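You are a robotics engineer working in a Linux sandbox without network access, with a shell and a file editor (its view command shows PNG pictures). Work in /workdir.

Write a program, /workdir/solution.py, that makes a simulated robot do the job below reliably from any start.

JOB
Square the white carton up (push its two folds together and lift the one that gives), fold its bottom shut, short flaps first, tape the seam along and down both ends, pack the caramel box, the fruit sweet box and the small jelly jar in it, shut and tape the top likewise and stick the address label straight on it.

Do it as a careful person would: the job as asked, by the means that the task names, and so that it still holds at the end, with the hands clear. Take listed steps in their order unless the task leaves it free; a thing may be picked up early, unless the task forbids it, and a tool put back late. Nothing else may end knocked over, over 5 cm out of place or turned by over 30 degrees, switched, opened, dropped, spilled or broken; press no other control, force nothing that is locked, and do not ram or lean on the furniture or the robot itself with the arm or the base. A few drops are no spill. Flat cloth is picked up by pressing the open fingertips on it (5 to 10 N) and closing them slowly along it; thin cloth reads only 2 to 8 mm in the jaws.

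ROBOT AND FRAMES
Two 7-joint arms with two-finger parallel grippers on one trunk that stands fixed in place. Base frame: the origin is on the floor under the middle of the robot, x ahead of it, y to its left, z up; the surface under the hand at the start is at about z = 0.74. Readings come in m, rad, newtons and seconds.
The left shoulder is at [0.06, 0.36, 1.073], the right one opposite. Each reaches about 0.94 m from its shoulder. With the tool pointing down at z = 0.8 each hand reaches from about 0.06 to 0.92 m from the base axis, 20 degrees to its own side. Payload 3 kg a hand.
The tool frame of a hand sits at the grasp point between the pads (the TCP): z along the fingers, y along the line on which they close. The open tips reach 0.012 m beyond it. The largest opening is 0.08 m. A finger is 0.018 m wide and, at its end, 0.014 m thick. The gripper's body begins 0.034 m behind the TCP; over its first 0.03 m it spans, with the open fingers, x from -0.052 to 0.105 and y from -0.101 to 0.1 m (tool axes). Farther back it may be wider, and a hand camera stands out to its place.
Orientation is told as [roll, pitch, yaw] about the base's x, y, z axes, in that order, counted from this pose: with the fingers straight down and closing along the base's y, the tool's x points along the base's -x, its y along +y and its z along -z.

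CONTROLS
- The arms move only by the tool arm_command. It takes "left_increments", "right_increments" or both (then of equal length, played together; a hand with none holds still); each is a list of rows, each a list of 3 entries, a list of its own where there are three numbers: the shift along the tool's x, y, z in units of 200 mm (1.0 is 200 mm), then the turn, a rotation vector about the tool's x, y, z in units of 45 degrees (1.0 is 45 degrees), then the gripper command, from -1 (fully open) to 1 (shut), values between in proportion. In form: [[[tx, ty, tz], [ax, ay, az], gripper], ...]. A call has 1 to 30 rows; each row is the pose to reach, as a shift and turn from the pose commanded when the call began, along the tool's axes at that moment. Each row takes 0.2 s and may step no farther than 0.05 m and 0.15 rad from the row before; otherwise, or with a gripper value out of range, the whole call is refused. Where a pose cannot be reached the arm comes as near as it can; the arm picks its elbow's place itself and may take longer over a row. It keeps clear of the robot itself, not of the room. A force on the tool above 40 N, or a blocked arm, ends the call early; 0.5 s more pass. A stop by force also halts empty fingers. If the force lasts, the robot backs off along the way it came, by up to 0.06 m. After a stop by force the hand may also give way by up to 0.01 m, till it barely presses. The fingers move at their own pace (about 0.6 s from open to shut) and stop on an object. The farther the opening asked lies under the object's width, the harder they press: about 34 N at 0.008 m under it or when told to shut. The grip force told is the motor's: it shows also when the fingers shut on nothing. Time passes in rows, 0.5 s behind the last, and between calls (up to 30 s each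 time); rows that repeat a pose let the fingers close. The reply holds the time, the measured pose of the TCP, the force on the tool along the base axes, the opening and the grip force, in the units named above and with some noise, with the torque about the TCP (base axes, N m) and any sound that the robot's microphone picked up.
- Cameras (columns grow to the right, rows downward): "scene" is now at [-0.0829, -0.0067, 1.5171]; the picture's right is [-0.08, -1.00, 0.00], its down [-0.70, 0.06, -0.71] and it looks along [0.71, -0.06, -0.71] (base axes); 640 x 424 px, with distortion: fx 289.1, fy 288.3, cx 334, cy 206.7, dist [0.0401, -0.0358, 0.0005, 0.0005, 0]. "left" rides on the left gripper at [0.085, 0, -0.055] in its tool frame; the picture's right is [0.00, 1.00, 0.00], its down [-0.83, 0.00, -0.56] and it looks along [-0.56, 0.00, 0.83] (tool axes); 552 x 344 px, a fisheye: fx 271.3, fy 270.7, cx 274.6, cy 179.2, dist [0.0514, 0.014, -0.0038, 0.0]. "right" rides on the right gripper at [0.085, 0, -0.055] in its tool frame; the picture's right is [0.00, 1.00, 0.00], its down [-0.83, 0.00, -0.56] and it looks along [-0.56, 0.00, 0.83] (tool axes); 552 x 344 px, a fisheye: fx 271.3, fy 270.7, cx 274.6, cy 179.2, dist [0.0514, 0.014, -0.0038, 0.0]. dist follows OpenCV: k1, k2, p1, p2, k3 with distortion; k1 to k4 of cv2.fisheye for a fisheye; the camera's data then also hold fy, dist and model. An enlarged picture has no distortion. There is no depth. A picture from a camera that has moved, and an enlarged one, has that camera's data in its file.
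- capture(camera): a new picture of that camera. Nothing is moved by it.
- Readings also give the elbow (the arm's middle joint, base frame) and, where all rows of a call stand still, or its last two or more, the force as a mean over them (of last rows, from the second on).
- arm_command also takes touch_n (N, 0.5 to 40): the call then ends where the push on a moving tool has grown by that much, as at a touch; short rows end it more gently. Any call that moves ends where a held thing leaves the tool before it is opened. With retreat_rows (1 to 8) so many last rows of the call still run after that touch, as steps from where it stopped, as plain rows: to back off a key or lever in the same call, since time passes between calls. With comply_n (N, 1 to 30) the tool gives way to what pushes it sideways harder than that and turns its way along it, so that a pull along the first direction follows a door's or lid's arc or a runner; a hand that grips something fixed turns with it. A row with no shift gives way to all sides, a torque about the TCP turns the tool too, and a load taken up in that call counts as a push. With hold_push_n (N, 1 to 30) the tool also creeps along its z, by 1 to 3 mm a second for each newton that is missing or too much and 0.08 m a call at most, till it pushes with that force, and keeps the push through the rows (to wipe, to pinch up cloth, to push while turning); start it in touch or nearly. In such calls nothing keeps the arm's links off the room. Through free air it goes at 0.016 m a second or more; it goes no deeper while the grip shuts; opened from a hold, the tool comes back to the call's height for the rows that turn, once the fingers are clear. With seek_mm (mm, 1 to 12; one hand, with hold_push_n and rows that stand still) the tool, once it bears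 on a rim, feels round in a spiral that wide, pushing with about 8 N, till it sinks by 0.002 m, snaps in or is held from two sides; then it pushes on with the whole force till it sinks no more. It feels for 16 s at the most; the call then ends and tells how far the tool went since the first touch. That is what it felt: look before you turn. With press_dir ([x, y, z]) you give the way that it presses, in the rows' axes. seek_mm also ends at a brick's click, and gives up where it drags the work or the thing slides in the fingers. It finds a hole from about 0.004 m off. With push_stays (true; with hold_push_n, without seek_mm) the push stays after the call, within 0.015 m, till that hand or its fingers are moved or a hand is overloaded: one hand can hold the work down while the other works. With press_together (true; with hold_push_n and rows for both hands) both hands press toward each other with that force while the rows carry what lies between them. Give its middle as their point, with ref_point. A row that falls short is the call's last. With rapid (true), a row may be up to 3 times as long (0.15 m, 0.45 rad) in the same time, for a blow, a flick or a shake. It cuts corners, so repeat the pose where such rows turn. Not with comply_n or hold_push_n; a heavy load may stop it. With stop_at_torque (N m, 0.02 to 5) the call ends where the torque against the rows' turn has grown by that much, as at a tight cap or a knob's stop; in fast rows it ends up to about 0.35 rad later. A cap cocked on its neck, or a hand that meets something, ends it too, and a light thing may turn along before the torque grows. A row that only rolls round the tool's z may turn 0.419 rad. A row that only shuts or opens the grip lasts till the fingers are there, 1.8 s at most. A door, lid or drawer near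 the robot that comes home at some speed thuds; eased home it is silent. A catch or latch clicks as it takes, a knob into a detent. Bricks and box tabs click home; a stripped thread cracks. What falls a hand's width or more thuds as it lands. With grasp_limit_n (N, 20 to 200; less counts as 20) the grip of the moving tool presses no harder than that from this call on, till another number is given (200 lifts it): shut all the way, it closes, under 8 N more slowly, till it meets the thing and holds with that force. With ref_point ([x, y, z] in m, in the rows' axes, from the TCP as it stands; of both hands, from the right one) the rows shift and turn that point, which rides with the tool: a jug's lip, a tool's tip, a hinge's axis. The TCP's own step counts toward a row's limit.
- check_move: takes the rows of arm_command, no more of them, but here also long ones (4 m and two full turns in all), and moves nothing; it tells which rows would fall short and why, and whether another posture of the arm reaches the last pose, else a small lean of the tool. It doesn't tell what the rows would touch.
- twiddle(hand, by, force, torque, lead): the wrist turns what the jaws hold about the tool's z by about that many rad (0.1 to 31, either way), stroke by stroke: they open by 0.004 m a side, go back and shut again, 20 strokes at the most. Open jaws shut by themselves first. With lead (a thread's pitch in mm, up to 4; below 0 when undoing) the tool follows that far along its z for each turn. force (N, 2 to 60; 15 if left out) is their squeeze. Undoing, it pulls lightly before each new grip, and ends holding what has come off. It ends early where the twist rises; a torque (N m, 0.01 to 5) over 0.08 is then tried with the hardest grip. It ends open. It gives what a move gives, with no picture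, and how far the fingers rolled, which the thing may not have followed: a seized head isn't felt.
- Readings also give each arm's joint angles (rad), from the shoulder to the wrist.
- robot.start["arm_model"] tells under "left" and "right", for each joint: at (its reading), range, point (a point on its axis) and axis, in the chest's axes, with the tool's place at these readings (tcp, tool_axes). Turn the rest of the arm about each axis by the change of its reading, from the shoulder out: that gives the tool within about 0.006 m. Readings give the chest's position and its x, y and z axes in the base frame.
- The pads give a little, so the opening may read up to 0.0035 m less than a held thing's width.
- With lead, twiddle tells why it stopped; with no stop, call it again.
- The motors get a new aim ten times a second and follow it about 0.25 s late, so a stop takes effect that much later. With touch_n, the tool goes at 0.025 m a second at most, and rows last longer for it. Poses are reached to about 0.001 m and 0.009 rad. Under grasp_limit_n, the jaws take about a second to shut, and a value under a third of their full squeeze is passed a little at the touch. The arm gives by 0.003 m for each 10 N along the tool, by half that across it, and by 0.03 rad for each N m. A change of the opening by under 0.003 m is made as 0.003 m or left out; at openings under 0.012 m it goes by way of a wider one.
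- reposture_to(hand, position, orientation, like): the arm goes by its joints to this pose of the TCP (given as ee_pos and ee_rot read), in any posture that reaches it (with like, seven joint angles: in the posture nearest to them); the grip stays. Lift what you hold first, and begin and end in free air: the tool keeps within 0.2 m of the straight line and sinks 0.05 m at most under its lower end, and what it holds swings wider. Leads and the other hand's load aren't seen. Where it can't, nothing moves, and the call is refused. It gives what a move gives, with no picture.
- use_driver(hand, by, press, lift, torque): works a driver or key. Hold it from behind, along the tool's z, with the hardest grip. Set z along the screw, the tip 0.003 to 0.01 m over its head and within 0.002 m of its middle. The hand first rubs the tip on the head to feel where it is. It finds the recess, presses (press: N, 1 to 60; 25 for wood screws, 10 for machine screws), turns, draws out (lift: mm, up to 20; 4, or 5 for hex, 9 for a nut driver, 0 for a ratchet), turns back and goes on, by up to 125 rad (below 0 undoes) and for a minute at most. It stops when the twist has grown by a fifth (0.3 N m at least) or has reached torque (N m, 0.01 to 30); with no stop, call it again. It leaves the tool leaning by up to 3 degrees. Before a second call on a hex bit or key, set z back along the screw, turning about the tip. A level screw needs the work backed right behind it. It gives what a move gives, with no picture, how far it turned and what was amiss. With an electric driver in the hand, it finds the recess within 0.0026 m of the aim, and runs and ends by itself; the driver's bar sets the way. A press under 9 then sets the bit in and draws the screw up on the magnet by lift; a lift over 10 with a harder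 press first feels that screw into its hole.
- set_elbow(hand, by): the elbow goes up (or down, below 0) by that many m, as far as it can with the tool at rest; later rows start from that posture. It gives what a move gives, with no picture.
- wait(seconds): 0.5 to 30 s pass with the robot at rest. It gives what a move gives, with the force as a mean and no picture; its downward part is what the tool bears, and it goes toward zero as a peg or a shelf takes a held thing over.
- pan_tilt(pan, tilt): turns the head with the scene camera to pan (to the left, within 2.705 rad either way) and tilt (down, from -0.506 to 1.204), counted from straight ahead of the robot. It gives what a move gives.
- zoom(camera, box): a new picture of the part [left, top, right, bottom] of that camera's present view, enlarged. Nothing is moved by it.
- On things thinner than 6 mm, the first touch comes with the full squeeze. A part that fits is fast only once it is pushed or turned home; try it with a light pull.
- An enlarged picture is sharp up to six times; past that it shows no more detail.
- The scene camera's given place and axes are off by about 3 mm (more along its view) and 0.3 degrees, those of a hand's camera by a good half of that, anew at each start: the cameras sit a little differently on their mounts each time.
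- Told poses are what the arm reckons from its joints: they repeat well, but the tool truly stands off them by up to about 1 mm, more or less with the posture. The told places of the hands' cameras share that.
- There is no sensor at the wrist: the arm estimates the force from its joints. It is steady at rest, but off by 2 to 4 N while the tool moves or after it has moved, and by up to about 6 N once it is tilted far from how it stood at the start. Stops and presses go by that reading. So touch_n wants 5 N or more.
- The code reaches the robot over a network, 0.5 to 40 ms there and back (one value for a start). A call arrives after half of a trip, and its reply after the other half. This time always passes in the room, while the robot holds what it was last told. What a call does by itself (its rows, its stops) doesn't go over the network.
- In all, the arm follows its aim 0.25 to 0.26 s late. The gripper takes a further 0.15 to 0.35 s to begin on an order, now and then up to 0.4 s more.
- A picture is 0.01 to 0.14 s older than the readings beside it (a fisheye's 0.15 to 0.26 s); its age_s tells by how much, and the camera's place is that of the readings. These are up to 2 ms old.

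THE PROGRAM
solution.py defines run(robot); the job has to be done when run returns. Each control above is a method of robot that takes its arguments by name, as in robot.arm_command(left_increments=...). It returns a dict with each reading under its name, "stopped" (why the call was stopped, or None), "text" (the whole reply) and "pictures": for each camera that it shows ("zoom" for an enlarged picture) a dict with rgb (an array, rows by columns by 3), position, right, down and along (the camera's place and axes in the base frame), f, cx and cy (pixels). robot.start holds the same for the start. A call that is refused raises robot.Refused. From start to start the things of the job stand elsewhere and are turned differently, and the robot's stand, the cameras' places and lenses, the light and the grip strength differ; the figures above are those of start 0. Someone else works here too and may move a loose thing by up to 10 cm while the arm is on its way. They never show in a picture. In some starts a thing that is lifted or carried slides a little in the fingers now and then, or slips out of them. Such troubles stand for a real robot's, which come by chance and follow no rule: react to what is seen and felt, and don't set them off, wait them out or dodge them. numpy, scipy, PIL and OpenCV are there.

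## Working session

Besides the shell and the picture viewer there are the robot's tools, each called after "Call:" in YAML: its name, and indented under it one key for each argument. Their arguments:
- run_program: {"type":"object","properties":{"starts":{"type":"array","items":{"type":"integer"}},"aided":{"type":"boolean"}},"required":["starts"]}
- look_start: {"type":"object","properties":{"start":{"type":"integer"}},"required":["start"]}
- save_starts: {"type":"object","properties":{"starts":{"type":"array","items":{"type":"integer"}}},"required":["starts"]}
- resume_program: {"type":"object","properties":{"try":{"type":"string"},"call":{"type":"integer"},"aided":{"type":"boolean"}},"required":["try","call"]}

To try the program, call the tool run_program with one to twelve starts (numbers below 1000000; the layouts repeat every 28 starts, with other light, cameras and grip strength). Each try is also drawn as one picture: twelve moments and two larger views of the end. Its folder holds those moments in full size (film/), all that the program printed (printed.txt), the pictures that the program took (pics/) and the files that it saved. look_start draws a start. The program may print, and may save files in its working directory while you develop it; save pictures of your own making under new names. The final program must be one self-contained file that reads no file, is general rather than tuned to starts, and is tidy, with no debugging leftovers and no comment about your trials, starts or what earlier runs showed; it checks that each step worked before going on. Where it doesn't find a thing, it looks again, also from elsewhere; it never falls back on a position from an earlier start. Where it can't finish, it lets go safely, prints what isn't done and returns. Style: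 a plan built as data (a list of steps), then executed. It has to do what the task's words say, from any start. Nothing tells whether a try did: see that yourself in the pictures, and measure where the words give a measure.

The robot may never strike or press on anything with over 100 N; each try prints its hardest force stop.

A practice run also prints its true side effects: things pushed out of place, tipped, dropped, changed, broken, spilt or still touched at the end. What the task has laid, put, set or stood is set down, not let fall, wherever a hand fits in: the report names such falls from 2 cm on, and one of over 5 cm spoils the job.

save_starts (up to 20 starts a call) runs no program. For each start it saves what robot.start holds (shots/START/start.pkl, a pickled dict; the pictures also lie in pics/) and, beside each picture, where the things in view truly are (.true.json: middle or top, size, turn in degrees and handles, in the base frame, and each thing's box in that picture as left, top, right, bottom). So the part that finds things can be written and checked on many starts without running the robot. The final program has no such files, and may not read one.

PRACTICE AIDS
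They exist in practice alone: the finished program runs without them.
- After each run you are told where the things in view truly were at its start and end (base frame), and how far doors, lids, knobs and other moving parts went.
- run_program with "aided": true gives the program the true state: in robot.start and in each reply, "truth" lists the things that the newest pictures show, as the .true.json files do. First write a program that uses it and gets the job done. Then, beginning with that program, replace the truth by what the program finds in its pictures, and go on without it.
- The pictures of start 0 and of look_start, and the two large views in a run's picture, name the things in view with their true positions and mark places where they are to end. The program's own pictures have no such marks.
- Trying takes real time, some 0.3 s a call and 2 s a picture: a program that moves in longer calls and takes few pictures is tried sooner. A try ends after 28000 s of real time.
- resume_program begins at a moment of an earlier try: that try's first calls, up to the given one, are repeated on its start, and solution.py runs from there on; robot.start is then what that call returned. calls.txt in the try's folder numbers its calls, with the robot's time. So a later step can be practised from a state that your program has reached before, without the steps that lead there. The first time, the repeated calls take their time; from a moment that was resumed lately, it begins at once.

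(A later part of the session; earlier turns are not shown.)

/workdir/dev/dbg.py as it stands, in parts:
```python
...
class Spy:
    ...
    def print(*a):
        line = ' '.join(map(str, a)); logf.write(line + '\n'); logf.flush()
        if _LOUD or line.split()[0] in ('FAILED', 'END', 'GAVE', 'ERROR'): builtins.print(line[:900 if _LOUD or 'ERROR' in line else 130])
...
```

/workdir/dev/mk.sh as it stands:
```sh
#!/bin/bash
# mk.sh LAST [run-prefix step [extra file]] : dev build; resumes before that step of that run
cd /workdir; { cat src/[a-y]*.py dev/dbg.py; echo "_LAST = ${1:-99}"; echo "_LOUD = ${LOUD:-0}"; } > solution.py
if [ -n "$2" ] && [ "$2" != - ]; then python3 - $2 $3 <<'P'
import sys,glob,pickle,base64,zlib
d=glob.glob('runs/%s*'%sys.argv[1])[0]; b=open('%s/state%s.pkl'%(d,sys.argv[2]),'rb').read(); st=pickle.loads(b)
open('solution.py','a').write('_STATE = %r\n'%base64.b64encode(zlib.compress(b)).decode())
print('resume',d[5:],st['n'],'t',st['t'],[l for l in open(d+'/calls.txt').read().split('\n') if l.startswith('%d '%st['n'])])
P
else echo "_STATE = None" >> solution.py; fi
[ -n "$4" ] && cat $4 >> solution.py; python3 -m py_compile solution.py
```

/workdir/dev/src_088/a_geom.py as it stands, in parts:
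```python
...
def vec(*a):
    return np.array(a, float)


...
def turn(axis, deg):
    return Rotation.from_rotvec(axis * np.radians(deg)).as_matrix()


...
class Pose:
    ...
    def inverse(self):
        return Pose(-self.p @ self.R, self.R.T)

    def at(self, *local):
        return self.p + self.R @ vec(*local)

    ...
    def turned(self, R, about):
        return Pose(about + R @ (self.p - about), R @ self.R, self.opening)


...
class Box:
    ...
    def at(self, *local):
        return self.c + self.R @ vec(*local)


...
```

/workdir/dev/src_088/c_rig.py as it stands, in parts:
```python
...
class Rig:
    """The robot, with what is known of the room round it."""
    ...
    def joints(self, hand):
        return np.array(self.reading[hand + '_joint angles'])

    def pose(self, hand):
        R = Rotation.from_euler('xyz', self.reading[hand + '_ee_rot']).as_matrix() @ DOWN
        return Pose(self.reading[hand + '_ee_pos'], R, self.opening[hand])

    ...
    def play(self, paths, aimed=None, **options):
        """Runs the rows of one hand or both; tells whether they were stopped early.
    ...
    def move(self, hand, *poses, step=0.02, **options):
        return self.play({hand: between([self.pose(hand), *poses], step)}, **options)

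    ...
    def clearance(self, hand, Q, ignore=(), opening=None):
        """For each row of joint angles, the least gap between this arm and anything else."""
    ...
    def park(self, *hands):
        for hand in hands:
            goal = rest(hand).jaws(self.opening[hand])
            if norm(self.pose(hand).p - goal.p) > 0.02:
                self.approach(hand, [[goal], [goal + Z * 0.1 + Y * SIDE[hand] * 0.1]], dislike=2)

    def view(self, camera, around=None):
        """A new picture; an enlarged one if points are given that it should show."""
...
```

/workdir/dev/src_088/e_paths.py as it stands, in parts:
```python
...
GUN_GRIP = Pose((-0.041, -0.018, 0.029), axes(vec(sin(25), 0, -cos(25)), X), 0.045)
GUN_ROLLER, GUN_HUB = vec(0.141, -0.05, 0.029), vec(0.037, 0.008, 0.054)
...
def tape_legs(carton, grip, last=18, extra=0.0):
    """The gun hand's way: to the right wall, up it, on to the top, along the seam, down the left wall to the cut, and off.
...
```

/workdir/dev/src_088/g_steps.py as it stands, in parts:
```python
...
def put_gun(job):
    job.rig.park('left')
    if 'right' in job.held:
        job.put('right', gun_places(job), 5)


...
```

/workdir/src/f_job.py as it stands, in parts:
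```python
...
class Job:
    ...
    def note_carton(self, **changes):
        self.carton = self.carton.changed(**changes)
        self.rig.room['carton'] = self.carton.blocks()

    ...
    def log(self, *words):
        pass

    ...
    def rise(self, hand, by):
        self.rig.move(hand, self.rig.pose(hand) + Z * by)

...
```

```bash
cd /workdir && cat dev/dbg.py; ls runs/089_start75 | head -60 | tr '\n' ' '; sed -n 476,490p runs/089_start75/calls.txt | cut -c1-250
```

```text
# ---- dev helpers
import time as _time, os as _os, pickle as _pk, base64 as _b64, traceback as _tb, zlib as _zl
np.set_printoptions(suppress=True, linewidth=250, precision=4)
_TRIES = 3
def truth(rep): return {t['name']: t for t in rep.get('truth', [])}
def ang(T):
    return ' '.join('%s=%.0f' % (''.join(w[0] for w in t['name'].split()[2:4]), t['now']) for t in sorted(T.values(), key=lambda t: t['name'].split()[::-1]) if 'now' in t and 'flap' in t['name'] and abs(t['now']) > 1.5 and abs(t['now'] - 90.3) > 0.6)
def ctrue(T):
    th = 90.0
    for n, f in (('left wall', 0), ('right wall', 0), ('back wall', 1)):
        if 'white carton ' + n in T: th = T['white carton ' + n]['now']; th = 180 - th if f else th
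    e = vec(cos(th), 0, sin(th)); nr = vec(sin(th), 0, -cos(th))
    mid = {'front': -e * 0.085 - Z * 0.00175, 'back': e * 0.085 + Z * 0.00175, 'right': X * 0.12 + nr * 0.00175, 'left': -X * 0.12 - nr * 0.00175}
    M, P = [], []
    for n, t in T.items():
        wd = n.split()
        if n == 'white carton': M.append(mid['front']); P.append(t['centre'])
        elif wd[-1] == 'wall':
            M.append(mid[wd[2]]); P.append(t['centre'])
            M.append({'right': X * 0.12 - e * 0.085, 'back': X * 0.12 + e * 0.085, 'left': -X * 0.12 + e * 0.085}[wd[2]]); P.append(t['pivot'])
        elif wd[-1] == 'flap':
            M.append(mid[wd[2]] + Y * (0.0495 if wd[2] in ('left', 'right') else 0.053) * (1 if wd[3] == 'top' else -1)); P.append(t['pivot'])
    if len(M) < 4: return None
    M, P = np.array(M), np.array(P)
    R = Rotation.align_vectors(P - P.mean(0), M - M.mean(0))[0].as_matrix()
    return P.mean(0) - R @ M.mean(0), R, th
_NAMES = {'tape gun': 'red tape gun', 'label': 'address label', 'jelly jar': 'small jelly jar'}
def true_place(T, n):
    if n in ('flat carton', 'tube'):
        c = ctrue(T)
        return None if c is None else vec(*(c[0] - c[1] @ vec(cos(c[2]), 0, sin(c[2])) * 0.085)[:2], heading(c[1][:, 0]))
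    if n == 'sight':
        c = ctrue(T); return None if c is None else vec(*c[0][:2], heading(c[1][:, 0]))
    t = T.get(_NAMES.get(n, n))
    return None if t is None or n == 'leaflet' else vec(*t['centre'][:2], t['yaw'] + (90 if n == 'label' else 0))
def perr(x, t, n=''):
    return '' if t is None else 'ERR %.0f,%.0f/%.1f' % (*(1000 * (x[:2] - t[:2])), 0 if 'jar' in n else wrap(x[2] - t[2], 180))
class Spy:
    def __init__(s, r, n=0): s.r = r; s.start = r.start; s.Refused = r.Refused; s.T = truth(r.start); s.now = dict(s.T); s.n = n; s.pics = []; s.last = r.start; s.tag = ''; s.inhand = {}; s.rest = {}; s.job = namedtuple('J', 'held')({})
    def watch(s):
        for n in ('caramel box', 'fruit sweet box', 'small jelly jar', 'red tape gun', 'address label', 'white carton', 'label feeder'):
            t = s.now.get(n)
            if t is None: continue
            hand = [h for h, (m, _) in s.job.held.items() if _NAMES.get(m, m) == n]
            if hand:
                R = Rotation.from_euler('xyz', s.last[hand[0] + '_ee_rot']).as_matrix() @ DOWN
                loc = 1000 * (np.array(t['centre']) - s.last[hand[0] + '_ee_pos']) @ R
                if n in s.inhand and norm(loc - s.inhand[n]) > (6 if 'tape the' in s.tag else 3): print('  !SLIP #%d' % s.n, n, s.inhand[n].round(), loc.round(), t['yaw'], t.get('tilt')); s.inhand[n] = loc
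                s.inhand.setdefault(n, loc); s.rest.pop(n, None)
            else:
                s.inhand.pop(n, None)
                busy = (n == 'white carton' and 'carton' in s.tag) or ('label' in n and 'label' in s.tag)
                if n in s.rest and norm(s.rest[n] - t['centre']) > 0.02 and not busy and abs(t['centre'][2] - s.rest[n][2] - 0.1) > 0.03: print('  !MOVED #%d' % s.n, n, s.rest[n], t['centre'], t['yaw'], t.get('tilt'))
                s.rest[n] = np.array(t['centre'])
    def closest(s):
        q = [np.array(s.last[h + '_joint angles']) for h in HANDS]
        (a, ra), (b, rb) = (body(h, x[None], finger_balls(s.last[h + '_grip_width'])) for h, x in zip(HANDS, q))
        d = norm(a[0][:, None] - b[0][None]) - ra[:, None] - rb
        return [(*map(int, np.unravel_index(k, d.shape)), round(1000 * d.flat[k])) for k in np.argsort(d, None)[:3]], q[0].round(3).tolist(), q[1].round(3).tolist()
    def __getattr__(s, n):
        def f(**kw):
            try: rep = getattr(s.r, n)(**kw)
            except s.r.Refused as e: print('  REFUSED', n, str(e)[:200]); raise
            s.n += 1
            if truth(rep): s.now = truth(rep)
            if truth(rep) and 'left_ee_pos' in rep: s.last = rep
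            if truth(rep): s.watch()
            s.T.update(s.now)
            if 'time' in rep and 'left_joint angles' in rep: s.last = rep
            if n in ('capture', 'zoom'):
                p = dict(list(rep['pictures'].values())[0]); p['rgb'] = cv2.imencode('.jpg', np.asarray(p['rgb'])[..., ::-1], [1, 97, 7, 0x111111])[1]
                s.pics.append(dict(pic=p, cam=kw['camera'], n=s.n, tag=s.tag, T=dict(s.T), q=[s.last[h + '_joint angles'] for h in HANDS], op=[s.last[h + '_grip_width'] for h in HANDS], rep={k: v for k, v in s.last.items() if 'ee_' in k}))
            if rep.get('stopped') and 'as much as was asked' not in rep['stopped']: print('  STOP #%d' % s.n, rep['stopped'][:160])
            if n == 'arm_command':
                note = ' '.join(l for l in rep['text'].split('\n') if l and not any(l.startswith(k) for k in ('time', 'left_', 'right_', 'chest', 'head pan')))
                if any(k in note for k in ('short', 'reach', 'limit', 'clear', 'blocked', 'left the', 'slid', 'slip')) and not rep.get('stopped'): print('  NOTE #%d' % s.n, note[:170], s.closest())
                s.note = note
            if rep.get('sound'): print('  SOUND #%d' % s.n, rep['sound'])
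            if n == 'reposture_to':
                d = np.abs(np.array(rep[kw['hand'] + '_joint angles']) - kw['like']).max()
                if d > 0.25: print('  reposture off by %.2f' % d)
            return rep
        return f
def _freeze(o):
    if isinstance(o, (Box, Pose, Carton)): return ('@', type(o).__name__, _freeze({k: v for k, v in o.__dict__.items() if k != 'at'}))
    if isinstance(o, Layout): return ('@L', list(o))
    if isinstance(o, dict): return {k: _freeze(v) for k, v in o.items()}
    if isinstance(o, (list, tuple)): return type(o)(_freeze(v) for v in o)
    return o
def _thaw(o):
    if isinstance(o, tuple) and len(o) == 2 and isinstance(o[0], str) and o[0] == '@L': return Layout(*o[1])
    if isinstance(o, tuple) and len(o) == 3 and isinstance(o[0], str) and o[0] == '@':
        x = object.__new__(globals()[o[1]]); x.__dict__.update(_thaw(o[2]))
        if o[1] == 'Carton': x = Carton(x.place, BOTTOM_UP if x.pose.p[2] > 0.9 else UPRIGHT, x.short, x.long)
        return x
    if isinstance(o, dict): return {k: _thaw(v) for k, v in o.items()}
    if isinstance(o, (list, tuple)): return type(o)(_thaw(v) for v in o)
    return o
def _log(job, tag, *a):
    rig = job.rig; spy = rig.robot; T = spy.now
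    if tag == 'find': print('  find %s %s %.2f %.2f' % (a[0], np.round(a[1], 3), a[2], a[3]), perr(a[1], true_place(spy.T, a[0]), a[0])); return
    if tag == 'bench': return
    c = ctrue(T); C = job.carton.pose.R if job.carton else np.eye(3)
    out = [' #%d' % spy.n, tag, *[np.round(x, 4) if isinstance(x, (float, np.ndarray)) else x for x in a]]
    if tag in ('sight', 'tube', 'confirm'): out = out[:2] + [a[0][:2].round(3), a[0][2:].round(1), '%.2f' % a[1], perr(a[0], true_place(T, tag.replace('confirm', 'sight')))]
    else: out += ['F', (rig.force('left') @ C).round(0), (rig.force('right') @ C).round(0)]
    if c is not None: out += [ang(T), 'th=%.1f c=%s yaw=%.1f tilt=%.1f' % (c[2], c[0].round(3), heading(c[1][:, 0]), np.degrees(np.arccos(min(1, np.abs(c[1][2]).max()))))]
    print(' '.join(' '.join(map(str, out)).split()))
Job.log = _log
Rig.force = lambda s, h: np.array(s.reading[h + '_ft_force'])
def _gunlog(job):
    rig = job.rig; g = rig.pose('right') @ GUN_GRIP.inverse(); T = rig.robot.now
    out = 'rol %s w=%.1f' % ((1000 * (job.carton.pose.inverse().at(*g.at(*GUN_ROLLER)))).round(0), 1000 * rig.width('right'))
    out += ' G=%.0f' % rig.reading['right_grasp_force']
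    out += ' M=%.2f' % (rig.reading['right_torque'] @ job.carton.w)
    if 'red tape gun' in T: out += ' off %s' % (1000 * (g.inverse().at(*T['red tape gun']['centre']) - Z * 0.029)).round(0)
    return out
Job.gunlog = _gunlog
def _labellog(job):
    t = job.rig.robot.now.get('address label')
    return '' if t is None else '%s yaw %.0f tilt %s' % ((1000 * job.rig.pose('right').inverse().at(*t['centre'])).round(0), wrap(t['yaw'] - heading(job.rig.pose('right').R[:, 0]), 180), t.get('tilt'))
Job.labellog = _labellog
Job.goodslog = lambda job: [(n[0], *(1000 * laid(*job.carton.place).inverse().at(*t['centre'])).round().astype(int).tolist(), t.get('tilt')) for n, t in job.rig.robot.now.items() if 'box' in n or 'jar' in n]
Job.stucklog = lambda job: [((1000 * job.carton.pose.inverse().at(*t['centre'])).round(), round(wrap(t['yaw'] - job.carton.place[2], 90), 1), t.get('tilt')) for n, t in job.rig.robot.now.items() if n == 'address label']
def _layoutlog(job):
    l = job.layout; lying = job.places['flat carton']
    return ' '.join(map(str, [(l.clear - lying).round(2) if l.aside else '', (l.flat - lying).round(2), l.bench.round(2), (l.berth - l.home)[:2].round(2), (l.parking - l.berth).round(2) if l.aside else '']))
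Job.layoutlog = _layoutlog
_play = Rig.play
def _play2(rig, paths, aimed=None, **o):
    if not (aimed and o): return _play(rig, paths, aimed, **o)
    P = paths['right']; job = rig.robot.job
    for i in range(0, len(P), 30):
        r = _play(rig, {'right': P[i:i + 30]}, aimed, **o); aimed = P[i:i + 30][-1]
        job.log('rolled', (1000 * job.carton.pose.inverse().at(*(aimed @ GUN_GRIP.inverse()).at(*GUN_ROLLER))).round()[::2], '%.1f' % (Rotation.from_matrix(rig.pose('right').R @ aimed.R.T).as_rotvec(degrees=True) @ job.carton.w), job.gunlog())
        if r: return r
    return False
Rig.play = _play2
def run(robot):
    global print
    import builtins
    logf = open('log.txt', 'w')
    def print(*a):
        line = ' '.join(map(str, a)); logf.write(line + '\n'); logf.flush()
        if _LOUD or line.split()[0] in ('FAILED', 'END', 'GAVE', 'ERROR'): builtins.print(line[:900 if _LOUD or 'ERROR' in line else 130])
    state = _thaw(_pk.loads(_zl.decompress(_b64.b64decode(_STATE)))) if _STATE else None
    spy = Spy(robot, state['n'] if state else 0); job = spy.job = Job(spy); i = 0
    if state:
        job.__dict__.update(state['job']); job.rig.__dict__.update(state['rig']); names = [p[0] for p in PLAN]; i = names.index(state['next']) if state['next'] in names else state['i']
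    t0 = _time.time(); failures = [0] * len(PLAN)
    if state and job.bench is None and job.carton: job.bench = job.layout.bench
    try:
        while i < min(len(PLAN), _LAST + 1):
            job.tries = max(failures[i:]); step = PLAN[i]; spy.tag = step.what
            print('== %d %s #%d t=%.0f real %.0f' % (i, step.what, spy.n, job.rig.reading['time'], _time.time() - t0))
            try: step.action(job, *step.arguments)
            except (Failed, robot.Refused) as e:
                print('FAILED %d #%d' % (i, spy.n), e, [f.name for f in _tb.extract_tb(e.__traceback__)][2:5])
                failures[i] += 1
                job.back_off()
                if failures[i] >= _TRIES: print('GAVE UP'); job.give_up(); break
                i -= step.back; continue
            i += 1
            st = dict(n=spy.n, t=spy.last['time'], i=i, next=PLAN[i][0] if i < len(PLAN) else None, job={k: v for k, v in job.__dict__.items() if k not in ('rig', 'failures', 'looks')}, rig={k: job.rig.__dict__[k] for k in ('room', 'load', 'opening')})
            with suppress(Exception):
                if not _os.path.exists('state%d.pkl' % i): _pk.dump(_freeze(st), open('state%d.pkl' % i, 'wb'))
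        if 'extra' in globals(): extra(job)
        print('END #%d real %.0f' % (spy.n, _time.time() - t0))
    except Exception: print('ERROR', _tb.format_exc()[-350:])
    _pk.dump(spy.pics, open('pics.pkl', 'wb'))
calls.txt film film.png log.txt pics pics.pkl printed.txt solution.py state1.pkl state10.pkl state11.pkl state12.pkl state13.pkl state14.pkl state15.pkl state16.pkl state17.pkl state18.pkl state19.pkl state2.pkl state20.pkl state21.pkl state22.pkl state23.pkl state24.pkl state3.pkl state4.pkl state5.pkl state6.pkl state7.pkl state8.pkl state9.pkl 476 1016.5 s arm_command
477 1023.0 s arm_command
478 1029.5 s arm_command
479 1035.4 s arm_command
480 1036.9 s arm_command
481 1043.4 s arm_command
482 1049.9 s arm_command
483 1052.0 s arm_command
484 1053.1 s arm_command
485 1055.6 s reposture_to
486 1058.0 s reposture_to
487 1059.8 s reposture_to
488 1063.0 s reposture_to
489 1064.6 s reposture_to
490 1066.2 s reposture_to
```

```bash
cd /workdir && grep -l -r "snap" runs/*/printed.txt runs/*/log.txt 2>/dev/null | head; grep -h "snap" runs/*/printed.txt runs/*/log.txt 2>/dev/null | cut -c1-260 | head -20; grep -c SOUND runs/089*/log.txt
```

```text
runs/071_start23/log.txt
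runs/072_start23/log.txt
runs/073_start23/log.txt
runs/077_start23/log.txt
#201 rolled [124. 3.] rol [128. -1. 0.] w=22.6 G=21 M=-0.51 off [-1. 0. -1.] .047, -6.109] heard: snap, rip F [-2. -3. 18.] [ 5. 1. -2.] fb=91 lb=104 rb=99 th=89.1 c=[0.596 0.098 0.879] yaw=-57.6 tilt=0.0
#234 rolled [-128. -53.] rol [-129. -1. -54.] w=22.9 G=21 M=0.70 off [-0. -3. 1.] f: [1.222, -4.887] heard: snap F [ 2. -2. 25.] [-2. 2. -0.] lb=104 rb=99 th=89.1 c=[0.597 0.098 0.879] yaw=-57.4 tilt=0.0
#234 rolled [-131. -52.] rol [-132. -1. -52.] w=22.6 G=21 M=0.77 off [ 1. -3. -0.] f: [1.222, -4.887] heard: snap F [ 2. -2. 26.] [-1. 1. -2.] fb=91 lb=104 rb=99 th=89.1 c=[0.597 0.098 0.879] yaw=-57.6 tilt=0.0
#233 rolled [-127. -54.] rol [-128. 0. -57.] w=23.2 G=21 M=0.83 off [-0. -3. 0.] f: [1.222, -4.887] heard: snap F [ 1. -3. 26.] [-3. 1. -1.] lb=104 rb=99 th=89.1 c=[0.597 0.098 0.879] yaw=-57.5 tilt=0.0
#224 rolled [-129. -53.] rol [-135. 0. -50.] w=23.2 G=20 M=0.64 off [ 1. -4. -0.] f: [1.222, -5.061] heard: snap F [ 0. -2. 24.] [-6. 1. 4.] lb=104 rb=99 th=89.1 c=[0.597 0.098 0.879] yaw=-57.6 tilt=0.0
runs/089_start71/log.txt:0
runs/089_start72/log.txt:0
runs/089_start73/log.txt:0
runs/089_start74/log.txt:0
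runs/089_start75/log.txt:0
runs/089_start76/log.txt:0
runs/089_start77/log.txt:0
runs/089_start78/log.txt:0
runs/089_start79/log.txt:0
runs/089_start80/log.txt:0
runs/089_start81/log.txt:0
runs/089_start82/log.txt:0
```

```bash
cd /workdir && for d in runs/08[789]_start*; do awk '/^== /{on=($2==11||$2==22)} on&&/rolled/{l=$0} /^== (12|23) /{print FILENAME, l}' $d/log.txt | sed -E 's/ lt=.*//; s/ lb=.*//; s/runs\///; s/\/log.txt//; s/\. / /g; s/\.\]/]/g' ; done | cut -c1-150
```

```text
087_start52 #223 rolled [-127 -52] 1.2 rol [-137 -1 -50] w=22.3 G=35 M=1.01 off [ 1 -2 0] F [-3 -2 24] [-12 2 2]
087_start53 #210 rolled [-125 -51] 1.0 rol [-134 -2 -50] w=22.5 G=29 M=1.15 off [ 2 -2 -0] F [-1 -1 25] [-10 2 4]
087_start53 #430 rolled [-125 -52] 1.0 rol [-135 -1 -51] w=22.3 G=29 M=1.17 off [ 2 -2 0] F [-1 1 24] [-12 -0 5]
087_start54 #270 rolled [-129 -53] 1.2 rol [-139 -1 -51] w=22.4 G=31 M=1.26 off [ 2 -2 1] F [-1 2 24] [-6 -1 4]
087_start54 #499 rolled [-127 -53] 1.1 rol [-138 -1 -51] w=22.4 G=31 M=1.10 off [ 0 -3 0] F [-3 1 25] [-6 -2 3]
087_start56 #202 rolled [-127 -52] 1.3 rol [-138 -3 -51] w=22.0 G=40 M=0.98 off [ 1 -2 1] F [ 3 1 24] [-8 -1 2]
087_start57 #266 rolled [-121 -54] 1.4 rol [-132 -1 -52] w=22.4 G=36 M=0.77 off [-0 -1 0] F [-1 5 25] [-11 -0 2]
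087_start57 #498 rolled [-123 -55] 1.4 rol [-134 1 -52] w=22.4 G=36 M=0.85 off [-0 -2 -1] F [-0 2 25] [-12 -0 2]
087_start58 #265 rolled [-124 -53] 1.0 rol [-133 0 -51] w=22.4 G=28 M=0.44 off [ 0 -2 -0] F [-0 -1 26] [-11 -3 0]
087_start58 #491 rolled [-125 -52] 1.2 rol [-134 -1 -50] w=22.4 G=28 M=0.66 off [ 1 -2 1] F [-0 -1 24] [-8 -3 2]
087_start59 #241 rolled [-125 -53] 1.2 rol [-135 -3 -51] w=22.4 G=35 M=1.36 off [ 1 -2 0] F [ 2 3 26] [-9 -2 2]
087_start59 #467 rolled [-125 -53] 1.4 rol [-136 -1 -52] w=22.1 G=35 M=1.32 off [ 1 -2 -1] F [ 1 3 24] [-9 -0 2]
087_start60 #220 rolled [-127 -53] 1.0 rol [-135 -0 -50] w=22.7 G=24 M=0.75 off [ 1 -3 2] F [-2 -2 24] [-7 2 0]
087_start60 #439 rolled [-128 -53] 1.2 rol [-136 -0 -50] w=22.7 G=24 M=0.98 off [ 0 -3 1] F [-1 -2 24] [-6 2 -2]
087_start61 #255 rolled [-126 -53] 1.1 rol [-135 -2 -50] w=22.2 G=30 M=0.77 off [ 1 -2 1] F [ 0 -1 24] [-9 -1 -1]
087_start61 #491 rolled [-126 -53] 1.5 rol [-137 -2 -51] w=22.2 G=31 M=0.67 off [ 1 -2 -0] F [ 1 -0 25] [-11 -1 0]
087_start64 #206 rolled [-125 -54] 1.4 rol [-134 -2 -52] w=22.1 G=40 M=1.01 off [-1 -1 1] F [-2 0 24] [-11 1 -3]
087_start64 #439 rolled [-124 -54] 1.7 rol [-136 -1 -51] w=22.1 G=40 M=1.12 off [-1 -1 -1] F [-2 -0 25] [-11 1 -3]
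088_start40 #252 rolled [-127 -53] 1.6 rol [-138 -1 -51] w=22.3 G=38 M=1.14 off [ 1 -1 0] F [-0 1 25] [-9 4 3]
088_start52 #216 rolled [-128 -53] 1.4 rol [-139 -1 -51] w=22.1 G=35 M=0.94 off [ 1 -1 -0] F [-1 -3 25] [-10 1 2]
088_start52 #446 rolled [-128 -52] 1.3 rol [-138 -1 -50] w=22.3 G=35 M=0.94 off [ 1 -2 1] F [-1 -4 24] [-9 1 3]
088_start55 #238 rolled [-129 -53] 1.2 rol [-140 -2 -51] w=22.3 G=36 M=1.01 off [ 0 -2 1] F [-1 -3 26] [-12 -1 1]
088_start55 #490 rolled [-126 -53] 1.5 rol [-137 0 -51] w=22.0 G=37 M=1.10 off [ 0 -2 1] F [-3 -2 26] [-9 -1 -1]
088_start56 #202 rolled [-126 -51] 1.6 rol [-137 -1 -50] w=22.0 G=39 M=0.93 off [ 2 -2 0] F [ 2 1 24] [-7 0 -1]
088_start56 #423 rolled [-128 -52] 1.5 rol [-139 -2 -50] w=22.0 G=40 M=1.18 off [ 1 -1 -1] F [ 1 1 25] [-10 0 1]
088_start62 #207 rolled [-128 -53] 1.5 rol [-139 -1 -50] w=22.1 G=40 M=1.13 off [ 1 -2 0] F [-1 1 25] [-12 2 4]
088_start62 #430 rolled [-127 -52] 1.5 rol [-138 -1 -50] w=22.3 G=41 M=1.35 off [ 2 -2 -1] F [-2 2 23] [-12 1 3]
088_start63 #244 rolled [-128 -54] 0.8 rol [-134 -0 -51] w=23.1 G=22 M=0.66 off [-0 -3 2] F [ 0 -0 26] [-6 -4 -0]
088_start63 #464 rolled [-129 -53] 0.7 rol [-136 -1 -51] w=22.8 G=22 M=0.90 off [ 0 -3 -0] F [-0 0 24] [-7 -4 1]
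088_start65 #223 rolled [-131 -53] 1.2 rol [-140 -1 -51] w=22.4 G=34 M=0.11 off [-0 -2 0] F [-0 1 24] [-15 -2 3]
088_start65 #453 rolled [-127 -53] 1.6 rol [-136 -0 -51] w=22.4 G=34 M=0.31 off [ 1 -2 0] F [-2 2 26] [-15 -1 0]
088_start66 #199 rolled [-121 -54] 1.1 rol [-129 -2 -52] w=22.1 G=36 M=0.61 off [-0 -2 -1] F [-1 -2 26] [-9 0 0]
088_start66 #462 rolled [-121 -54] 1.5 rol [-131 -2 -51] w=22.4 G=36 M=0.84 off [-1 -2 -1] F [-1 -1 24] [-13 0 2]
088_start67 #227 rolled [-125 -52] 0.8 rol [-132 -2 -50] w=22.7 G=28 M=0.75 off [ 2 -2 1] F [-0 0 25] [-10 -2 1]
088_start67 #454 rolled [-128 -52] 1.0 rol [-137 -0 -49] w=22.3 G=29 M=0.65 off [ 2 -2 0] F [-2 -0 25] [-8 1 -1]
088_start68 #268 rolled [-128 -53] 1.3 rol [-138 -1 -51] w=22.4 G=37 M=0.84 off [ 0 -2 1] F [-1 0 24] [-12 2 4]
088_start68 #498 rolled [-132 -54] 1.4 rol [-143 -1 -51] w=22.1 G=37 M=0.97 off [ 0 -1 -0] F [-1 -1 25] [-12 0 0]
088_start69 #209 rolled [-118 -55] 1.0 rol [-127 -1 -53] w=22.7 G=32 M=0.88 off [-2 -3 1] F [ 3 -2 24] [-15 -3 6]
088_start69 #436 rolled [-121 -54] 1.3 rol [-131 -1 -52] w=22.5 G=32 M=0.96 off [-0 -2 0] F [ 3 -3 26] [-11 -3 2]
088_start70 #216 rolled [-127 -51] 1.3 rol [-136 1 -48] w=22.4 G=34 M=0.97 off [ 2 -2 -0] F [ 1 -2 24] [-7 -1 -1]
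088_start70 #449 rolled [-127 -52] 1.3 rol [-137 -1 -50] w=22.3 G=33 M=0.91 off [ 2 -1 1] F [ 0 -2 25] [-7 -0 -1]
089_start71 #256 rolled [-132 -53] 1.5 rol [-143 -1 -52] w=22.2 G=40 M=0.91 off [-1 -2 1] F [ 1 1 24] [-9 -4 3]
089_start71 #502 rolled [-131 -53] 1.7 rol [-142 -0 -50] w=22.2 G=40 M=0.92 off [ 1 -1 0] F [-2 3 25] [-9 -3 2]
089_start72 #185 rolled [-124 -56] 1.6 rol [-135 -3 -55] w=22.0 G=41 M=1.37 off [-3 -1 -0] F [ 0 1 24] [-11 -3 4]
089_start72 #407 rolled [-125 -56] 1.6 rol [-137 -2 -54] w=22.0 G=41 M=1.39 off [-3 -0 -1] F [ 1 -1 26] [-12 -2 5]
089_start73 #218 rolled [-127 -53] 1.2 rol [-137 -1 -52] w=22.3 G=33 M=1.28 off [ 1 -2 2] F [-1 1 24] [-9 -1 2]
089_start73 #442 rolled [-124 -54] 1.4 rol [-134 -0 -52] w=22.3 G=33 M=1.17 off [-1 -2 -0] F [-5 -3 25] [-10 -2 2]
089_start74 #226 rolled [-129 -51] 1.1 rol [-138 0 -49] w=22.8 G=28 M=0.96 off [ 3 -3 0] F [-0 -0 25] [-9 1 4]
089_start74 #453 rolled [-129 -51] 1.2 rol [-138 -0 -49] w=22.3 G=28 M=0.97 off [ 4 -2 0] F [ 1 0 24] [-8 -0 3]
089_start75 #258 rolled [-124 -53] 0.4 rol [-130 1 -50] w=23.3 G=20 M=0.51 off [ 1 -4 -0] F [ 1 1 24] [-8 2 2]
089_start75 #482 rolled [-129 -53] 1.0 rol [-137 1 -52] w=23.1 G=20 M=0.48 off [ 1 -3 -0] F [-1 -1 23] [-8 1 1]
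089_start76 #218 rolled [-122 -55] 1.5 rol [-132 -0 -52] w=22.1 G=45 M=1.00 off [-2 -1 0] F [ 2 -0 24] [-11 2 2]
089_start76 #497 rolled [-123 -54] 1.7 rol [-135 -0 -52] w=22.1 G=45 M=1.15 off [-1 -1 -0] F [ 1 -0 25] [-14 2 3]
089_start77 #296 rolled [-124 -54] 1.5 rol [-134 -0 -51] w=22.1 G=41 M=0.99 off [ 1 -2 -1] F [ 3 -0 24] [-10 -2 3]
089_start78 #242 rolled [-124 -54] 1.4 rol [-135 -2 -52] w=22.3 G=39 M=1.22 off [-0 -2 0] F [ 1 -2 25] [-11 1 2]
089_start78 #466 rolled [-125 -53] 1.4 rol [-135 -0 -52] w=22.3 G=39 M=1.27 off [-0 -1 -0] F [-1 -4 26] [-13 -1 2]
089_start79 #227 rolled [-127 -52] 1.4 rol [-137 -2 -51] w=21.9 G=43 M=0.89 off [ 1 -1 0] F [-1 -2 24] [-6 3 1]
089_start79 #445 rolled [-128 -52] 1.7 rol [-139 -1 -51] w=21.9 G=43 M=1.22 off [ 1 -1 -0] F [-1 -2 25] [-7 3 2]
089_start80 #236 rolled [-126 -54] 1.1 rol [-135 -1 -51] w=22.6 G=25 M=0.87 off [-0 -2 1] F [-2 -0 26] [-11 -0 -1]
089_start80 #464 rolled [-129 -53] 1.0 rol [-138 0 -52] w=22.6 G=25 M=0.79 off [-0 -3 1] F [-1 2 24] [-12 1 1]
089_start81 #221 rolled [-125 -53] 1.0 rol [-134 -1 -51] w=22.6 G=28 M=0.62 off [ 1 -3 -0] F [ 2 -0 26] [-12 1 5]
089_start81 #490 rolled [-125 -52] 1.0 rol [-134 -1 -50] w=22.6 G=28 M=0.69 off [ 0 -2 0] F [ 2 -1 25] [-11 1 2]
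089_start82 #264 rolled [-129 -53] 1.5 rol [-140 -2 -51] w=22.2 G=36 M=1.32 off [ 1 -1 -1] F [-4 -2 24] [-10 -1 0]
089_start82 #495 rolled [-132 -52] 1.3 rol [-143 1 -51] w=22.4 G=36 M=1.26 off [ 2 -1 0] F [-4 -2 25] [-11 -0 2]
```

```bash
cd /workdir && cat > /tmp/x2.py <<'E'
def extra(job):
    rig = job.rig
    job.note_carton(place=vec(0.632, 0.1, -49))
    c = job.carton
    print([k for k in rig.reading if 'left' not in k and 'right' not in k], rig.robot.r.start['text'][-200:])
    def heard(): return rig.reading.get('heard'), rig.reading['text'].split('\n')[-1][-40:]
    for k in range(8):
        now = rig.pose('right'); roller = (now @ GUN_GRIP.inverse()).at(*GUN_ROLLER)
        rig.play({'right': [now.turned(turn(c.w, a), roller) for a in (1, 2, 2.5)]}, touch_n=20)
        job.log('tilt', 62.5 + 2.5 * k, heard(), job.gunlog())
E
LOUD=1 dev/mk.sh 21 089_start75 22 /tmp/x2.py
```

```text
resume 089_start75 447 t 954.0 ['447 954.0 s arm_command']
```

Call:
resume_program:
  try: "089_start75"
  call: 482
  aided: true

```text
start 75: the program ran to its end; ended at 1067 s after 9 calls; force stops 0; side effects: gift carton front top is still touched; gift gun is still touched; picture: runs/090_start75/film.png
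truly, at the start (base frame, m): white carton middle [0.699, 0.107, 0.742], turned -84.0 degrees; caramel box middle [0.591, 0.308, 0.757], turned -56.0 degrees; white carton inside top [0.652, 0.102, 0.828], turned -84.0 degrees; fruit sweet box middle [0.707, 0.446, 0.755], turned 113.0 degrees; small jelly jar middle [0.84, 0.342, 0.769], turned -7.0 degrees; address label middle [0.674, -0.404, 0.815], turned -84.0 degrees; white carton back bottom flap middle [0.622, -0.072, 0.752], turned to 0.0 degrees (shut 90.0, open 0.0); white carton right bottom flap middle [0.629, -0.107, 0.745], turned to -0.0 degrees (shut 90.0, open 0.0); white carton front bottom flap middle [0.603, 0.096, 0.742], turned to 0.0 degrees (shut 90.0, open 0.0); white carton back wall middle [0.718, -0.062, 0.752], turned to 178.0 degrees (shut 90.0, open 0.0); white carton left bottom flap middle [0.604, 0.132, 0.749], turned to 0.0 degrees (shut 90.0, open 0.0); white carton left wall middle [0.695, 0.142, 0.749], turned to 2.0 degrees (shut 90.0, open 0.0); white carton back top flap middle [0.813, -0.052, 0.752], turned to 0.0 degrees (shut 90.0, open 0.0); white carton left top flap middle [0.787, 0.152, 0.749], turned to 0.0 degrees (shut 90.0, open 0.0)
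truly, at the end (base frame, m): white carton middle [0.696, 0.162, 0.795], turned -49.0 degrees; caramel box middle [0.677, 0.108, 0.763], turned 43.0 degrees; white carton inside top [0.631, 0.104, 0.748], turned -49.0 degrees; fruit sweet box middle [0.593, 0.117, 0.762], turned 40.0 degrees; small jelly jar middle [0.603, 0.058, 0.774], turned -117.0 degrees; address label middle [0.674, -0.404, 0.815], turned -84.0 degrees; red tape gun middle [0.551, 0.194, 0.951], turned 6.0 degrees; white carton left top flap middle [0.581, 0.163, 0.839], turned to 96.3 degrees (shut 90.0, open 0.0); white carton front top flap middle [0.664, 0.133, 0.848], turned to 90.6 degrees (shut 90.0, open 0.0); white carton left wall middle [0.552, 0.194, 0.795], turned to 88.9 degrees (shut 90.0, open 0.0); white carton left bottom flap middle [0.581, 0.163, 0.745], turned to 89.7 degrees (shut 90.0, open 0.0); white carton back top flap middle [0.6, 0.073, 0.848], turned to 90.4 degrees (shut 90.0, open 0.0); white carton front bottom flap middle [0.664, 0.133, 0.742], turned to 90.0 degrees (shut 90.0, open 0.0); white carton back bottom flap middle [0.6, 0.073, 0.742], turned to 90.0 degrees (shut 90.0, open 0.0); white carton back wall middle [0.568, 0.045, 0.795], turned to 91.1 degrees (shut 90.0, open 0.0)
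truly, parts that move: white carton back bottom flap turns from 90 (shut) to 0 (open) degrees: 0 at the start, -2.8 to 90.5 on the way, 90 at the end; white carton right bottom flap turns from 90 (shut) to 0 (open) degrees: -0 at the start, -0 to 152.4 on the way, 89.7 at the end; white carton front bottom flap turns from 90 (shut) to 0 (open) degrees: 0 at the start, 0 to 90.6 on the way, 90 at the end; white carton back wall turns from 90 (shut) to 0 (open) degrees: 178 at the start, 45 to 178 on the way, 91.1 at the end; white carton left bottom flap turns from 90 (shut) to 0 (open) degrees: 0 at the start, 0 to 161 on the way, 89.7 at the end; white carton left wall turns from 90 (shut) to 0 (open) degrees: 2 at the start, 2 to 135 on the way, 88.9 at the end; white carton back top flap turns from 90 (shut) to 0 (open) degrees: 0 at the start, 0 to 90.5 on the way, 90.4 at the end; white carton left top flap turns from 90 (shut) to 0 (open) degrees: 0 at the start, 0 to 157.3 on the way, 96.3 at the end
['stopped', 'text', 'time', 'chest position', 'chest axes', 'head pan, tilt', 'truth', 'pictures'] llow a turn about the tool's z of: [3.142, -5.76]
chest position: [-0.0007, 0.0, 1.0729]
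chest axes: [[1.0, 0.0, 0.0007], [0.0, 1.0, 0.0], [-0.0007, 0.0, 1.0]]
head pan, tilt: [0.0, 0.775]
heard: snap
#449 tilt 62.5 (None, 'head pan, tilt: [0.0, 0.775]') rol [-136. 1. -50.] w=23.1 G=20 M=0.45 off [ 1. -4. -1.] F [-1. 0. 24.] [-9. 1. 3.] lt=96 th=88.9 c=[0.632 0.103 0.795] yaw=-48.7 tilt=0.1
#450 tilt 65.0 (None, 'head pan, tilt: [0.0, 0.775]') rol [-137. 1. -50.] w=23.5 G=20 M=0.43 off [ 1. -5. -1.] F [-1. -0. 23.] [-8. 0. 4.] lt=96 th=88.9 c=[0.632 0.103 0.795] yaw=-48.6 tilt=0.1
#451 tilt 67.5 (None, 'head pan, tilt: [0.0, 0.775]') rol [-137. 1. -49.] w=23.8 G=20 M=0.45 off [ 1. -6. -1.] F [ 0. 0. 24.] [-8. 2. 5.] lt=96 th=88.9 c=[0.632 0.103 0.795] yaw=-48.6 tilt=0.1
#452 tilt 70.0 (None, 'head pan, tilt: [0.0, 0.775]') rol [-137. 2. -48.] w=24.2 G=20 M=0.36 off [ 1. -6. -1.] F [-0. 0. 24.] [-9. 2. 7.] lt=96 th=88.9 c=[0.632 0.103 0.795] yaw=-48.6 tilt=0.1
#453 tilt 72.5 (None, 'head pan, tilt: [0.0, 0.775]') rol [-139. 2. -47.] w=24.4 G=20 M=0.51 off [ 1. -7. -1.] F [ 0. -1. 23.] [-10. 2. 7.] lt=96 th=88.9 c=[0.632 0.103 0.795] yaw=-48.6 tilt=0.1
  !SLIP #454 red tape gun [ 37. -14.  19.] [ 38. -11.  18.] -41.0 91
#454 tilt 75.0 (None, 'head pan, tilt: [0.0, 0.775]') rol [-137. 2. -46.] w=25.1 G=20 M=0.59 off [ 1. -7. -0.] F [-1. -1. 24.] [-10. 1. 11.] lt=96 th=88.9 c=[0.632 0.103 0.795] yaw=-48.6 tilt=0.1
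#455 tilt 77.5 (None, 'head pan, tilt: [0.0, 0.775]') rol [-138. 2. -45.] w=25.3 G=20 M=0.61 off [ 1. -8. -1.] F [-1. -1. 24.] [-9. -0. 12.] lt=96 th=88.9 c=[0.632 0.103 0.795] yaw=-48.6 tilt=0.1
#456 tilt 80.0 (None, 'head pan, tilt: [0.0, 0.775]') rol [-137. 2. -44.] w=26.0 G=20 M=0.52 off [ 1. -9. -1.] F [-1. -1. 24.] [-8. 0. 13.] lt=96 th=88.9 c=[0.632 0.103 0.795] yaw=-48.6 tilt=0.1
END #456 real 20
```

```bash
cd /workdir && python3 - <<'P'
s=open('dev/dbg.py').read()
s=s.replace("            if rep.get('sound'): print('  SOUND #%d' % s.n, rep['sound'])\n","            if 'heard: ' in rep['text']: print('  SOUND #%d' % s.n, rep['text'].split('heard: ')[1].split('\\n')[0])\n")
open('dev/dbg.py','w').write(s)
P
cat > /tmp/x2.py <<'E'
def extra(job):
    rig = job.rig
    job.note_carton(place=vec(0.632, 0.1, -49), long=90)
    c = job.carton
    legs = tape_legs(c, job.held['right'][1], 12, 0.009)
    rig.move('right', *legs[5], step=0.004)
    job.log('off', job.gunlog())
    job.rise('left', 0.05)
    job.log('rose', job.gunlog())
    rig.view('scene'); rig.view('scene', [c.at(-0.3, 0, 0.15), c.at(0, 0, -0.1)])
    rig.park('left')
    job.log('parked', job.gunlog())
    sw = Rig.swing
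    def swing(rig, hand, goal, stride=0.7):
        start = rig.joints(hand)
        for q in np.linspace(start, goal, int(np.abs(goal - start)[:6].max() / 0.25) + 2)[1:]:
            sw(rig, hand, q)
            job.log('swung', round(rig.clearance(hand, q[None])[0], 3), job.gunlog())
    Rig.swing = swing
    put_gun(job)
E
LOUD=1 dev/mk.sh 21 089_start75 22 /tmp/x2.py
```

```text
resume 089_start75 447 t 954.0 ['447 954.0 s arm_command']
```

Call:
resume_program:
  try: "089_start75"
  call: 482
  aided: true

```text
start 75: the program ran to its end; ended at 1084 s after 23 calls; force stops 0; side effects: gift gun is still touched; picture: runs/091_start75/film.png
truly, at the start (base frame, m): white carton middle [0.699, 0.107, 0.742], turned -84.0 degrees; caramel box middle [0.591, 0.308, 0.757], turned -56.0 degrees; white carton inside top [0.652, 0.102, 0.828], turned -84.0 degrees; fruit sweet box middle [0.707, 0.446, 0.755], turned 113.0 degrees; small jelly jar middle [0.84, 0.342, 0.769], turned -7.0 degrees; address label middle [0.674, -0.404, 0.815], turned -84.0 degrees; white carton back bottom flap middle [0.622, -0.072, 0.752], turned to 0.0 degrees (shut 90.0, open 0.0); white carton right bottom flap middle [0.629, -0.107, 0.745], turned to -0.0 degrees (shut 90.0, open 0.0); white carton front bottom flap middle [0.603, 0.096, 0.742], turned to 0.0 degrees (shut 90.0, open 0.0); white carton back wall middle [0.718, -0.062, 0.752], turned to 178.0 degrees (shut 90.0, open 0.0); white carton left bottom flap middle [0.604, 0.132, 0.749], turned to 0.0 degrees (shut 90.0, open 0.0); white carton left wall middle [0.695, 0.142, 0.749], turned to 2.0 degrees (shut 90.0, open 0.0); white carton back top flap middle [0.813, -0.052, 0.752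], turned to 0.0 degrees (shut 90.0, open 0.0); white carton left top flap middle [0.787, 0.152, 0.749], turned to 0.0 degrees (shut 90.0, open 0.0)
truly, at the end (base frame, m): white carton middle [0.901, -0.165, 0.795], turned -34.0 degrees; white carton inside top [0.853, -0.237, 0.748], turned -34.0 degrees; address label middle [0.674, -0.404, 0.815], turned -84.0 degrees; red tape gun middle [0.73, -0.198, 0.877], turned 11.0 degrees; white carton left top flap middle [0.789, -0.194, 0.84], turned to 96.1 degrees (shut 90.0, open 0.0); white carton left wall middle [0.753, -0.17, 0.795], turned to 88.9 degrees (shut 90.0, open 0.0); white carton back top flap middle [0.832, -0.275, 0.848], turned to 90.4 degrees (shut 90.0, open 0.0); white carton back wall middle [0.808, -0.311, 0.795], turned to 91.1 degrees (shut 90.0, open 0.0); white carton front top flap middle [0.877, -0.201, 0.848], turned to 90.5 degrees (shut 90.0, open 0.0); label feeder middle [0.7, -0.401, 0.777], turned -84.0 degrees; white carton right wall middle [0.956, -0.305, 0.795], turned to 88.9 degrees (shut 90.0, open 0.0)
truly, parts that move: white carton back bottom flap turns from 90 (shut) to 0 (open) degrees: 0 at the start, 0 to 0 on the way, 0 at the end; white carton right bottom flap turns from 90 (shut) to 0 (open) degrees: -0 at the start, -0 to -0 on the way, -0 at the end; white carton front bottom flap turns from 90 (shut) to 0 (open) degrees: 0 at the start, 0 to 0 on the way, 0 at the end; white carton back wall turns from 90 (shut) to 0 (open) degrees: 178 at the start, 91.1 to 178 on the way, 91.1 at the end; white carton left bottom flap turns from 90 (shut) to 0 (open) degrees: 0 at the start, 0 to 0 on the way, 0 at the end; white carton left wall turns from 90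 (shut) to 0 (open) degrees: 2 at the start, 2 to 88.9 on the way, 88.9 at the end; white carton back top flap turns from 90 (shut) to 0 (open) degrees: 0 at the start, 0 to 90.5 on the way, 90.4 at the end; white carton left top flap turns from 90 (shut) to 0 (open) degrees: 0 at the start, 0 to 96.2 on the way, 96.1 at the end
6 th=88.9 c=[0.632 0.103 0.795] yaw=-48.7 tilt=0.1
  !MOVED #456 white carton [0.696 0.162 0.795] [0.764, 0.065, 0.795] -56.0 90
#456 swung -0.013 rol [-27. -18. -56.] w=22.7 G=20 M=0.08 off [ 0. -3. -1.] F [ 1. -2. -2.] [-2. 1. -4.] lt=96 th=88.9 c=[0.693 0.015 0.795] yaw=-56.0 tilt=0.0
  !MOVED #457 white carton [0.764 0.065 0.795] [0.823, -0.026, 0.795] -55.0 90
#457 swung -0.021 rol [ 82. -45. -31.] w=22.9 G=20 M=0.20 off [ 1. -3. -2.] F [ 0. -0. 0.] [-2. 2. -5.] lt=96 th=88.9 c=[ 0.752 -0.077 0.795] yaw=-55.2 tilt=0.0
  !MOVED #458 white carton [ 0.823 -0.026  0.795] [0.874, -0.097, 0.795] -52.0 90
#458 swung 0.03 rol [179. -65. 20.] w=22.4 G=20 M=-0.09 off [ 1. -2. -3.] F [ 0. -0. 0.] [-3. 2. -3.] lt=96 th=88.9 c=[ 0.806 -0.152 0.795] yaw=-51.9 tilt=0.0
  !SLIP #459 red tape gun [ 37. -14.  18.] [ 37. -18.  16.] -77.0 52
  !MOVED #459 white carton [ 0.874 -0.097  0.795] [0.898, -0.137, 0.795] -46.0 90
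#459 swung 0.05 rol [ 238. -110. 11.] w=22.0 G=20 M=-0.05 off [-1. -0. 2.] F [ 0. -2. 0.] [-4. 2. -0.] lt=96 th=88.9 c=[ 0.837 -0.199 0.795] yaw=-45.5 tilt=0.0
  !MOVED #460 white carton [ 0.898 -0.137  0.795] [0.9, -0.16, 0.795] -36.0 90
#460 swung 0.054 rol [ 284. -141. 12.] w=22.0 G=20 M=0.01 off [-0. -1. 1.] F [ 2. -2. -0.] [-2. 2. -4.] lt=96 th=88.9 c=[ 0.851 -0.232 0.795] yaw=-35.9 tilt=0.0
#461 swung 0.069 rol [ 319. -159. 27.] w=22.0 G=20 M=0.19 off [-1. -1. 2.] F [ 1. -1. -0.] [-1. 2. -4.] lt=96 th=88.9 c=[ 0.855 -0.238 0.795] yaw=-33.6 tilt=0.0
#462 swung 0.079 rol [ 347. -166. 50.] w=22.0 G=20 M=0.06 off [-0. -0. 1.] F [ 2. -1. -0.] [-1. 1. -5.] lt=96 th=88.9 c=[ 0.855 -0.238 0.795] yaw=-33.6 tilt=0.0
  !SLIP #463 red tape gun [ 37. -18.  16.] [ 36. -18.  20.] -43.0 18
#463 swung 0.061 rol [ 393. -134. 41.] w=22.0 G=20 M=0.07 off [ 0. -0. -3.] F [ 2. -1. 0.] [-2. 1. -3.] lt=96 th=88.9 c=[ 0.855 -0.238 0.795] yaw=-33.6 tilt=0.0
#464 swung 0.08 rol [420. -98. 35.] w=22.0 G=20 M=-0.68 off [ 1. 0. -2.] F [ 1. -1. 1.] [-3. 3. -2.] lt=96 th=88.9 c=[ 0.855 -0.238 0.795] yaw=-33.6 tilt=0.0
#465 swung 0.088 rol [426. -63. 28.] w=22.0 G=20 M=-0.39 off [ 0. 0. -0.] F [ 4. -0. -0.] [-3. 3. 5.] lt=96 th=88.9 c=[ 0.855 -0.238 0.795] yaw=-33.6 tilt=0.0
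#466 swung 0.081 rol [414. -33. 33.] w=22.0 G=20 M=-0.38 off [ 1. 0. -0.] F [ 0. -2. -0.] [-9. 4. 17.] lt=96 th=88.9 c=[ 0.855 -0.238 0.795] yaw=-33.6 tilt=0.0
  !SLIP #467 red tape gun [ 36. -18.  20.] [ 40. -18.   9.] 7.0 5
  !SLIP #469 red tape gun [ 40. -18.   9.] [ 38. -24.  11.] 11.0 7
END #470 real 52
```

```bash
cd /workdir && head -14 runs/091_start75/log.txt | cut -c1-220; ls runs/091_start75/pics
```

```text
#449 off rol [-162. 1. -57.] w=22.7 G=20 M=0.19 off [ 1. -4. -1.] F [-1. 0. 24.] [ 2. 2. -4.] lt=96 th=88.9 c=[0.632 0.103 0.795] yaw=-48.7 tilt=0.1
#450 rose rol [-163. 1. -56.] w=22.7 G=20 M=-0.05 off [ 1. -3. -1.] F [ 0. -3. -2.] [ 1. 2. -4.] lt=96 th=88.9 c=[0.632 0.103 0.795] yaw=-48.7 tilt=0.1
#455 parked rol [-163. 1. -56.] w=22.7 G=20 M=0.12 off [ 1. -4. -0.] F [ 1. -1. -1.] [-0. 2. -4.] lt=96 th=88.9 c=[0.632 0.103 0.795] yaw=-48.7 tilt=0.1
  !MOVED #456 white carton [0.696 0.162 0.795] [0.764, 0.065, 0.795] -56.0 90
#456 swung -0.013 rol [-27. -18. -56.] w=22.7 G=20 M=0.08 off [ 0. -3. -1.] F [ 1. -2. -2.] [-2. 1. -4.] lt=96 th=88.9 c=[0.693 0.015 0.795] yaw=-56.0 tilt=0.0
  !MOVED #457 white carton [0.764 0.065 0.795] [0.823, -0.026, 0.795] -55.0 90
#457 swung -0.021 rol [ 82. -45. -31.] w=22.9 G=20 M=0.20 off [ 1. -3. -2.] F [ 0. -0. 0.] [-2. 2. -5.] lt=96 th=88.9 c=[ 0.752 -0.077 0.795] yaw=-55.2 tilt=0.0
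  !MOVED #458 white carton [ 0.823 -0.026  0.795] [0.874, -0.097, 0.795] -52.0 90
#458 swung 0.03 rol [179. -65. 20.] w=22.4 G=20 M=-0.09 off [ 1. -2. -3.] F [ 0. -0. 0.] [-3. 2. -3.] lt=96 th=88.9 c=[ 0.806 -0.152 0.795] yaw=-51.9 tilt=0.0
  !SLIP #459 red tape gun [ 37. -14.  18.] [ 37. -18.  16.] -77.0 52
  !MOVED #459 white carton [ 0.874 -0.097  0.795] [0.898, -0.137, 0.795] -46.0 90
#459 swung 0.05 rol [ 238. -110. 11.] w=22.0 G=20 M=-0.05 off [-1. -0. 2.] F [ 0. -2. 0.] [-4. 2. -0.] lt=96 th=88.9 c=[ 0.837 -0.199 0.795] yaw=-45.5 tilt=0.0
  !MOVED #460 white carton [ 0.898 -0.137  0.795] [0.9, -0.16, 0.795] -36.0 90
#460 swung 0.054 rol [ 284. -141. 12.] w=22.0 G=20 M=0.01 off [-0. -1. 1.] F [ 2. -2. -0.] [-2. 2. -4.] lt=96 th=88.9 c=[ 0.851 -0.232 0.795] yaw=-35.9 tilt=0.0
537_scene.json
537_scene.png
538_zoom.json
538_zoom.png
```

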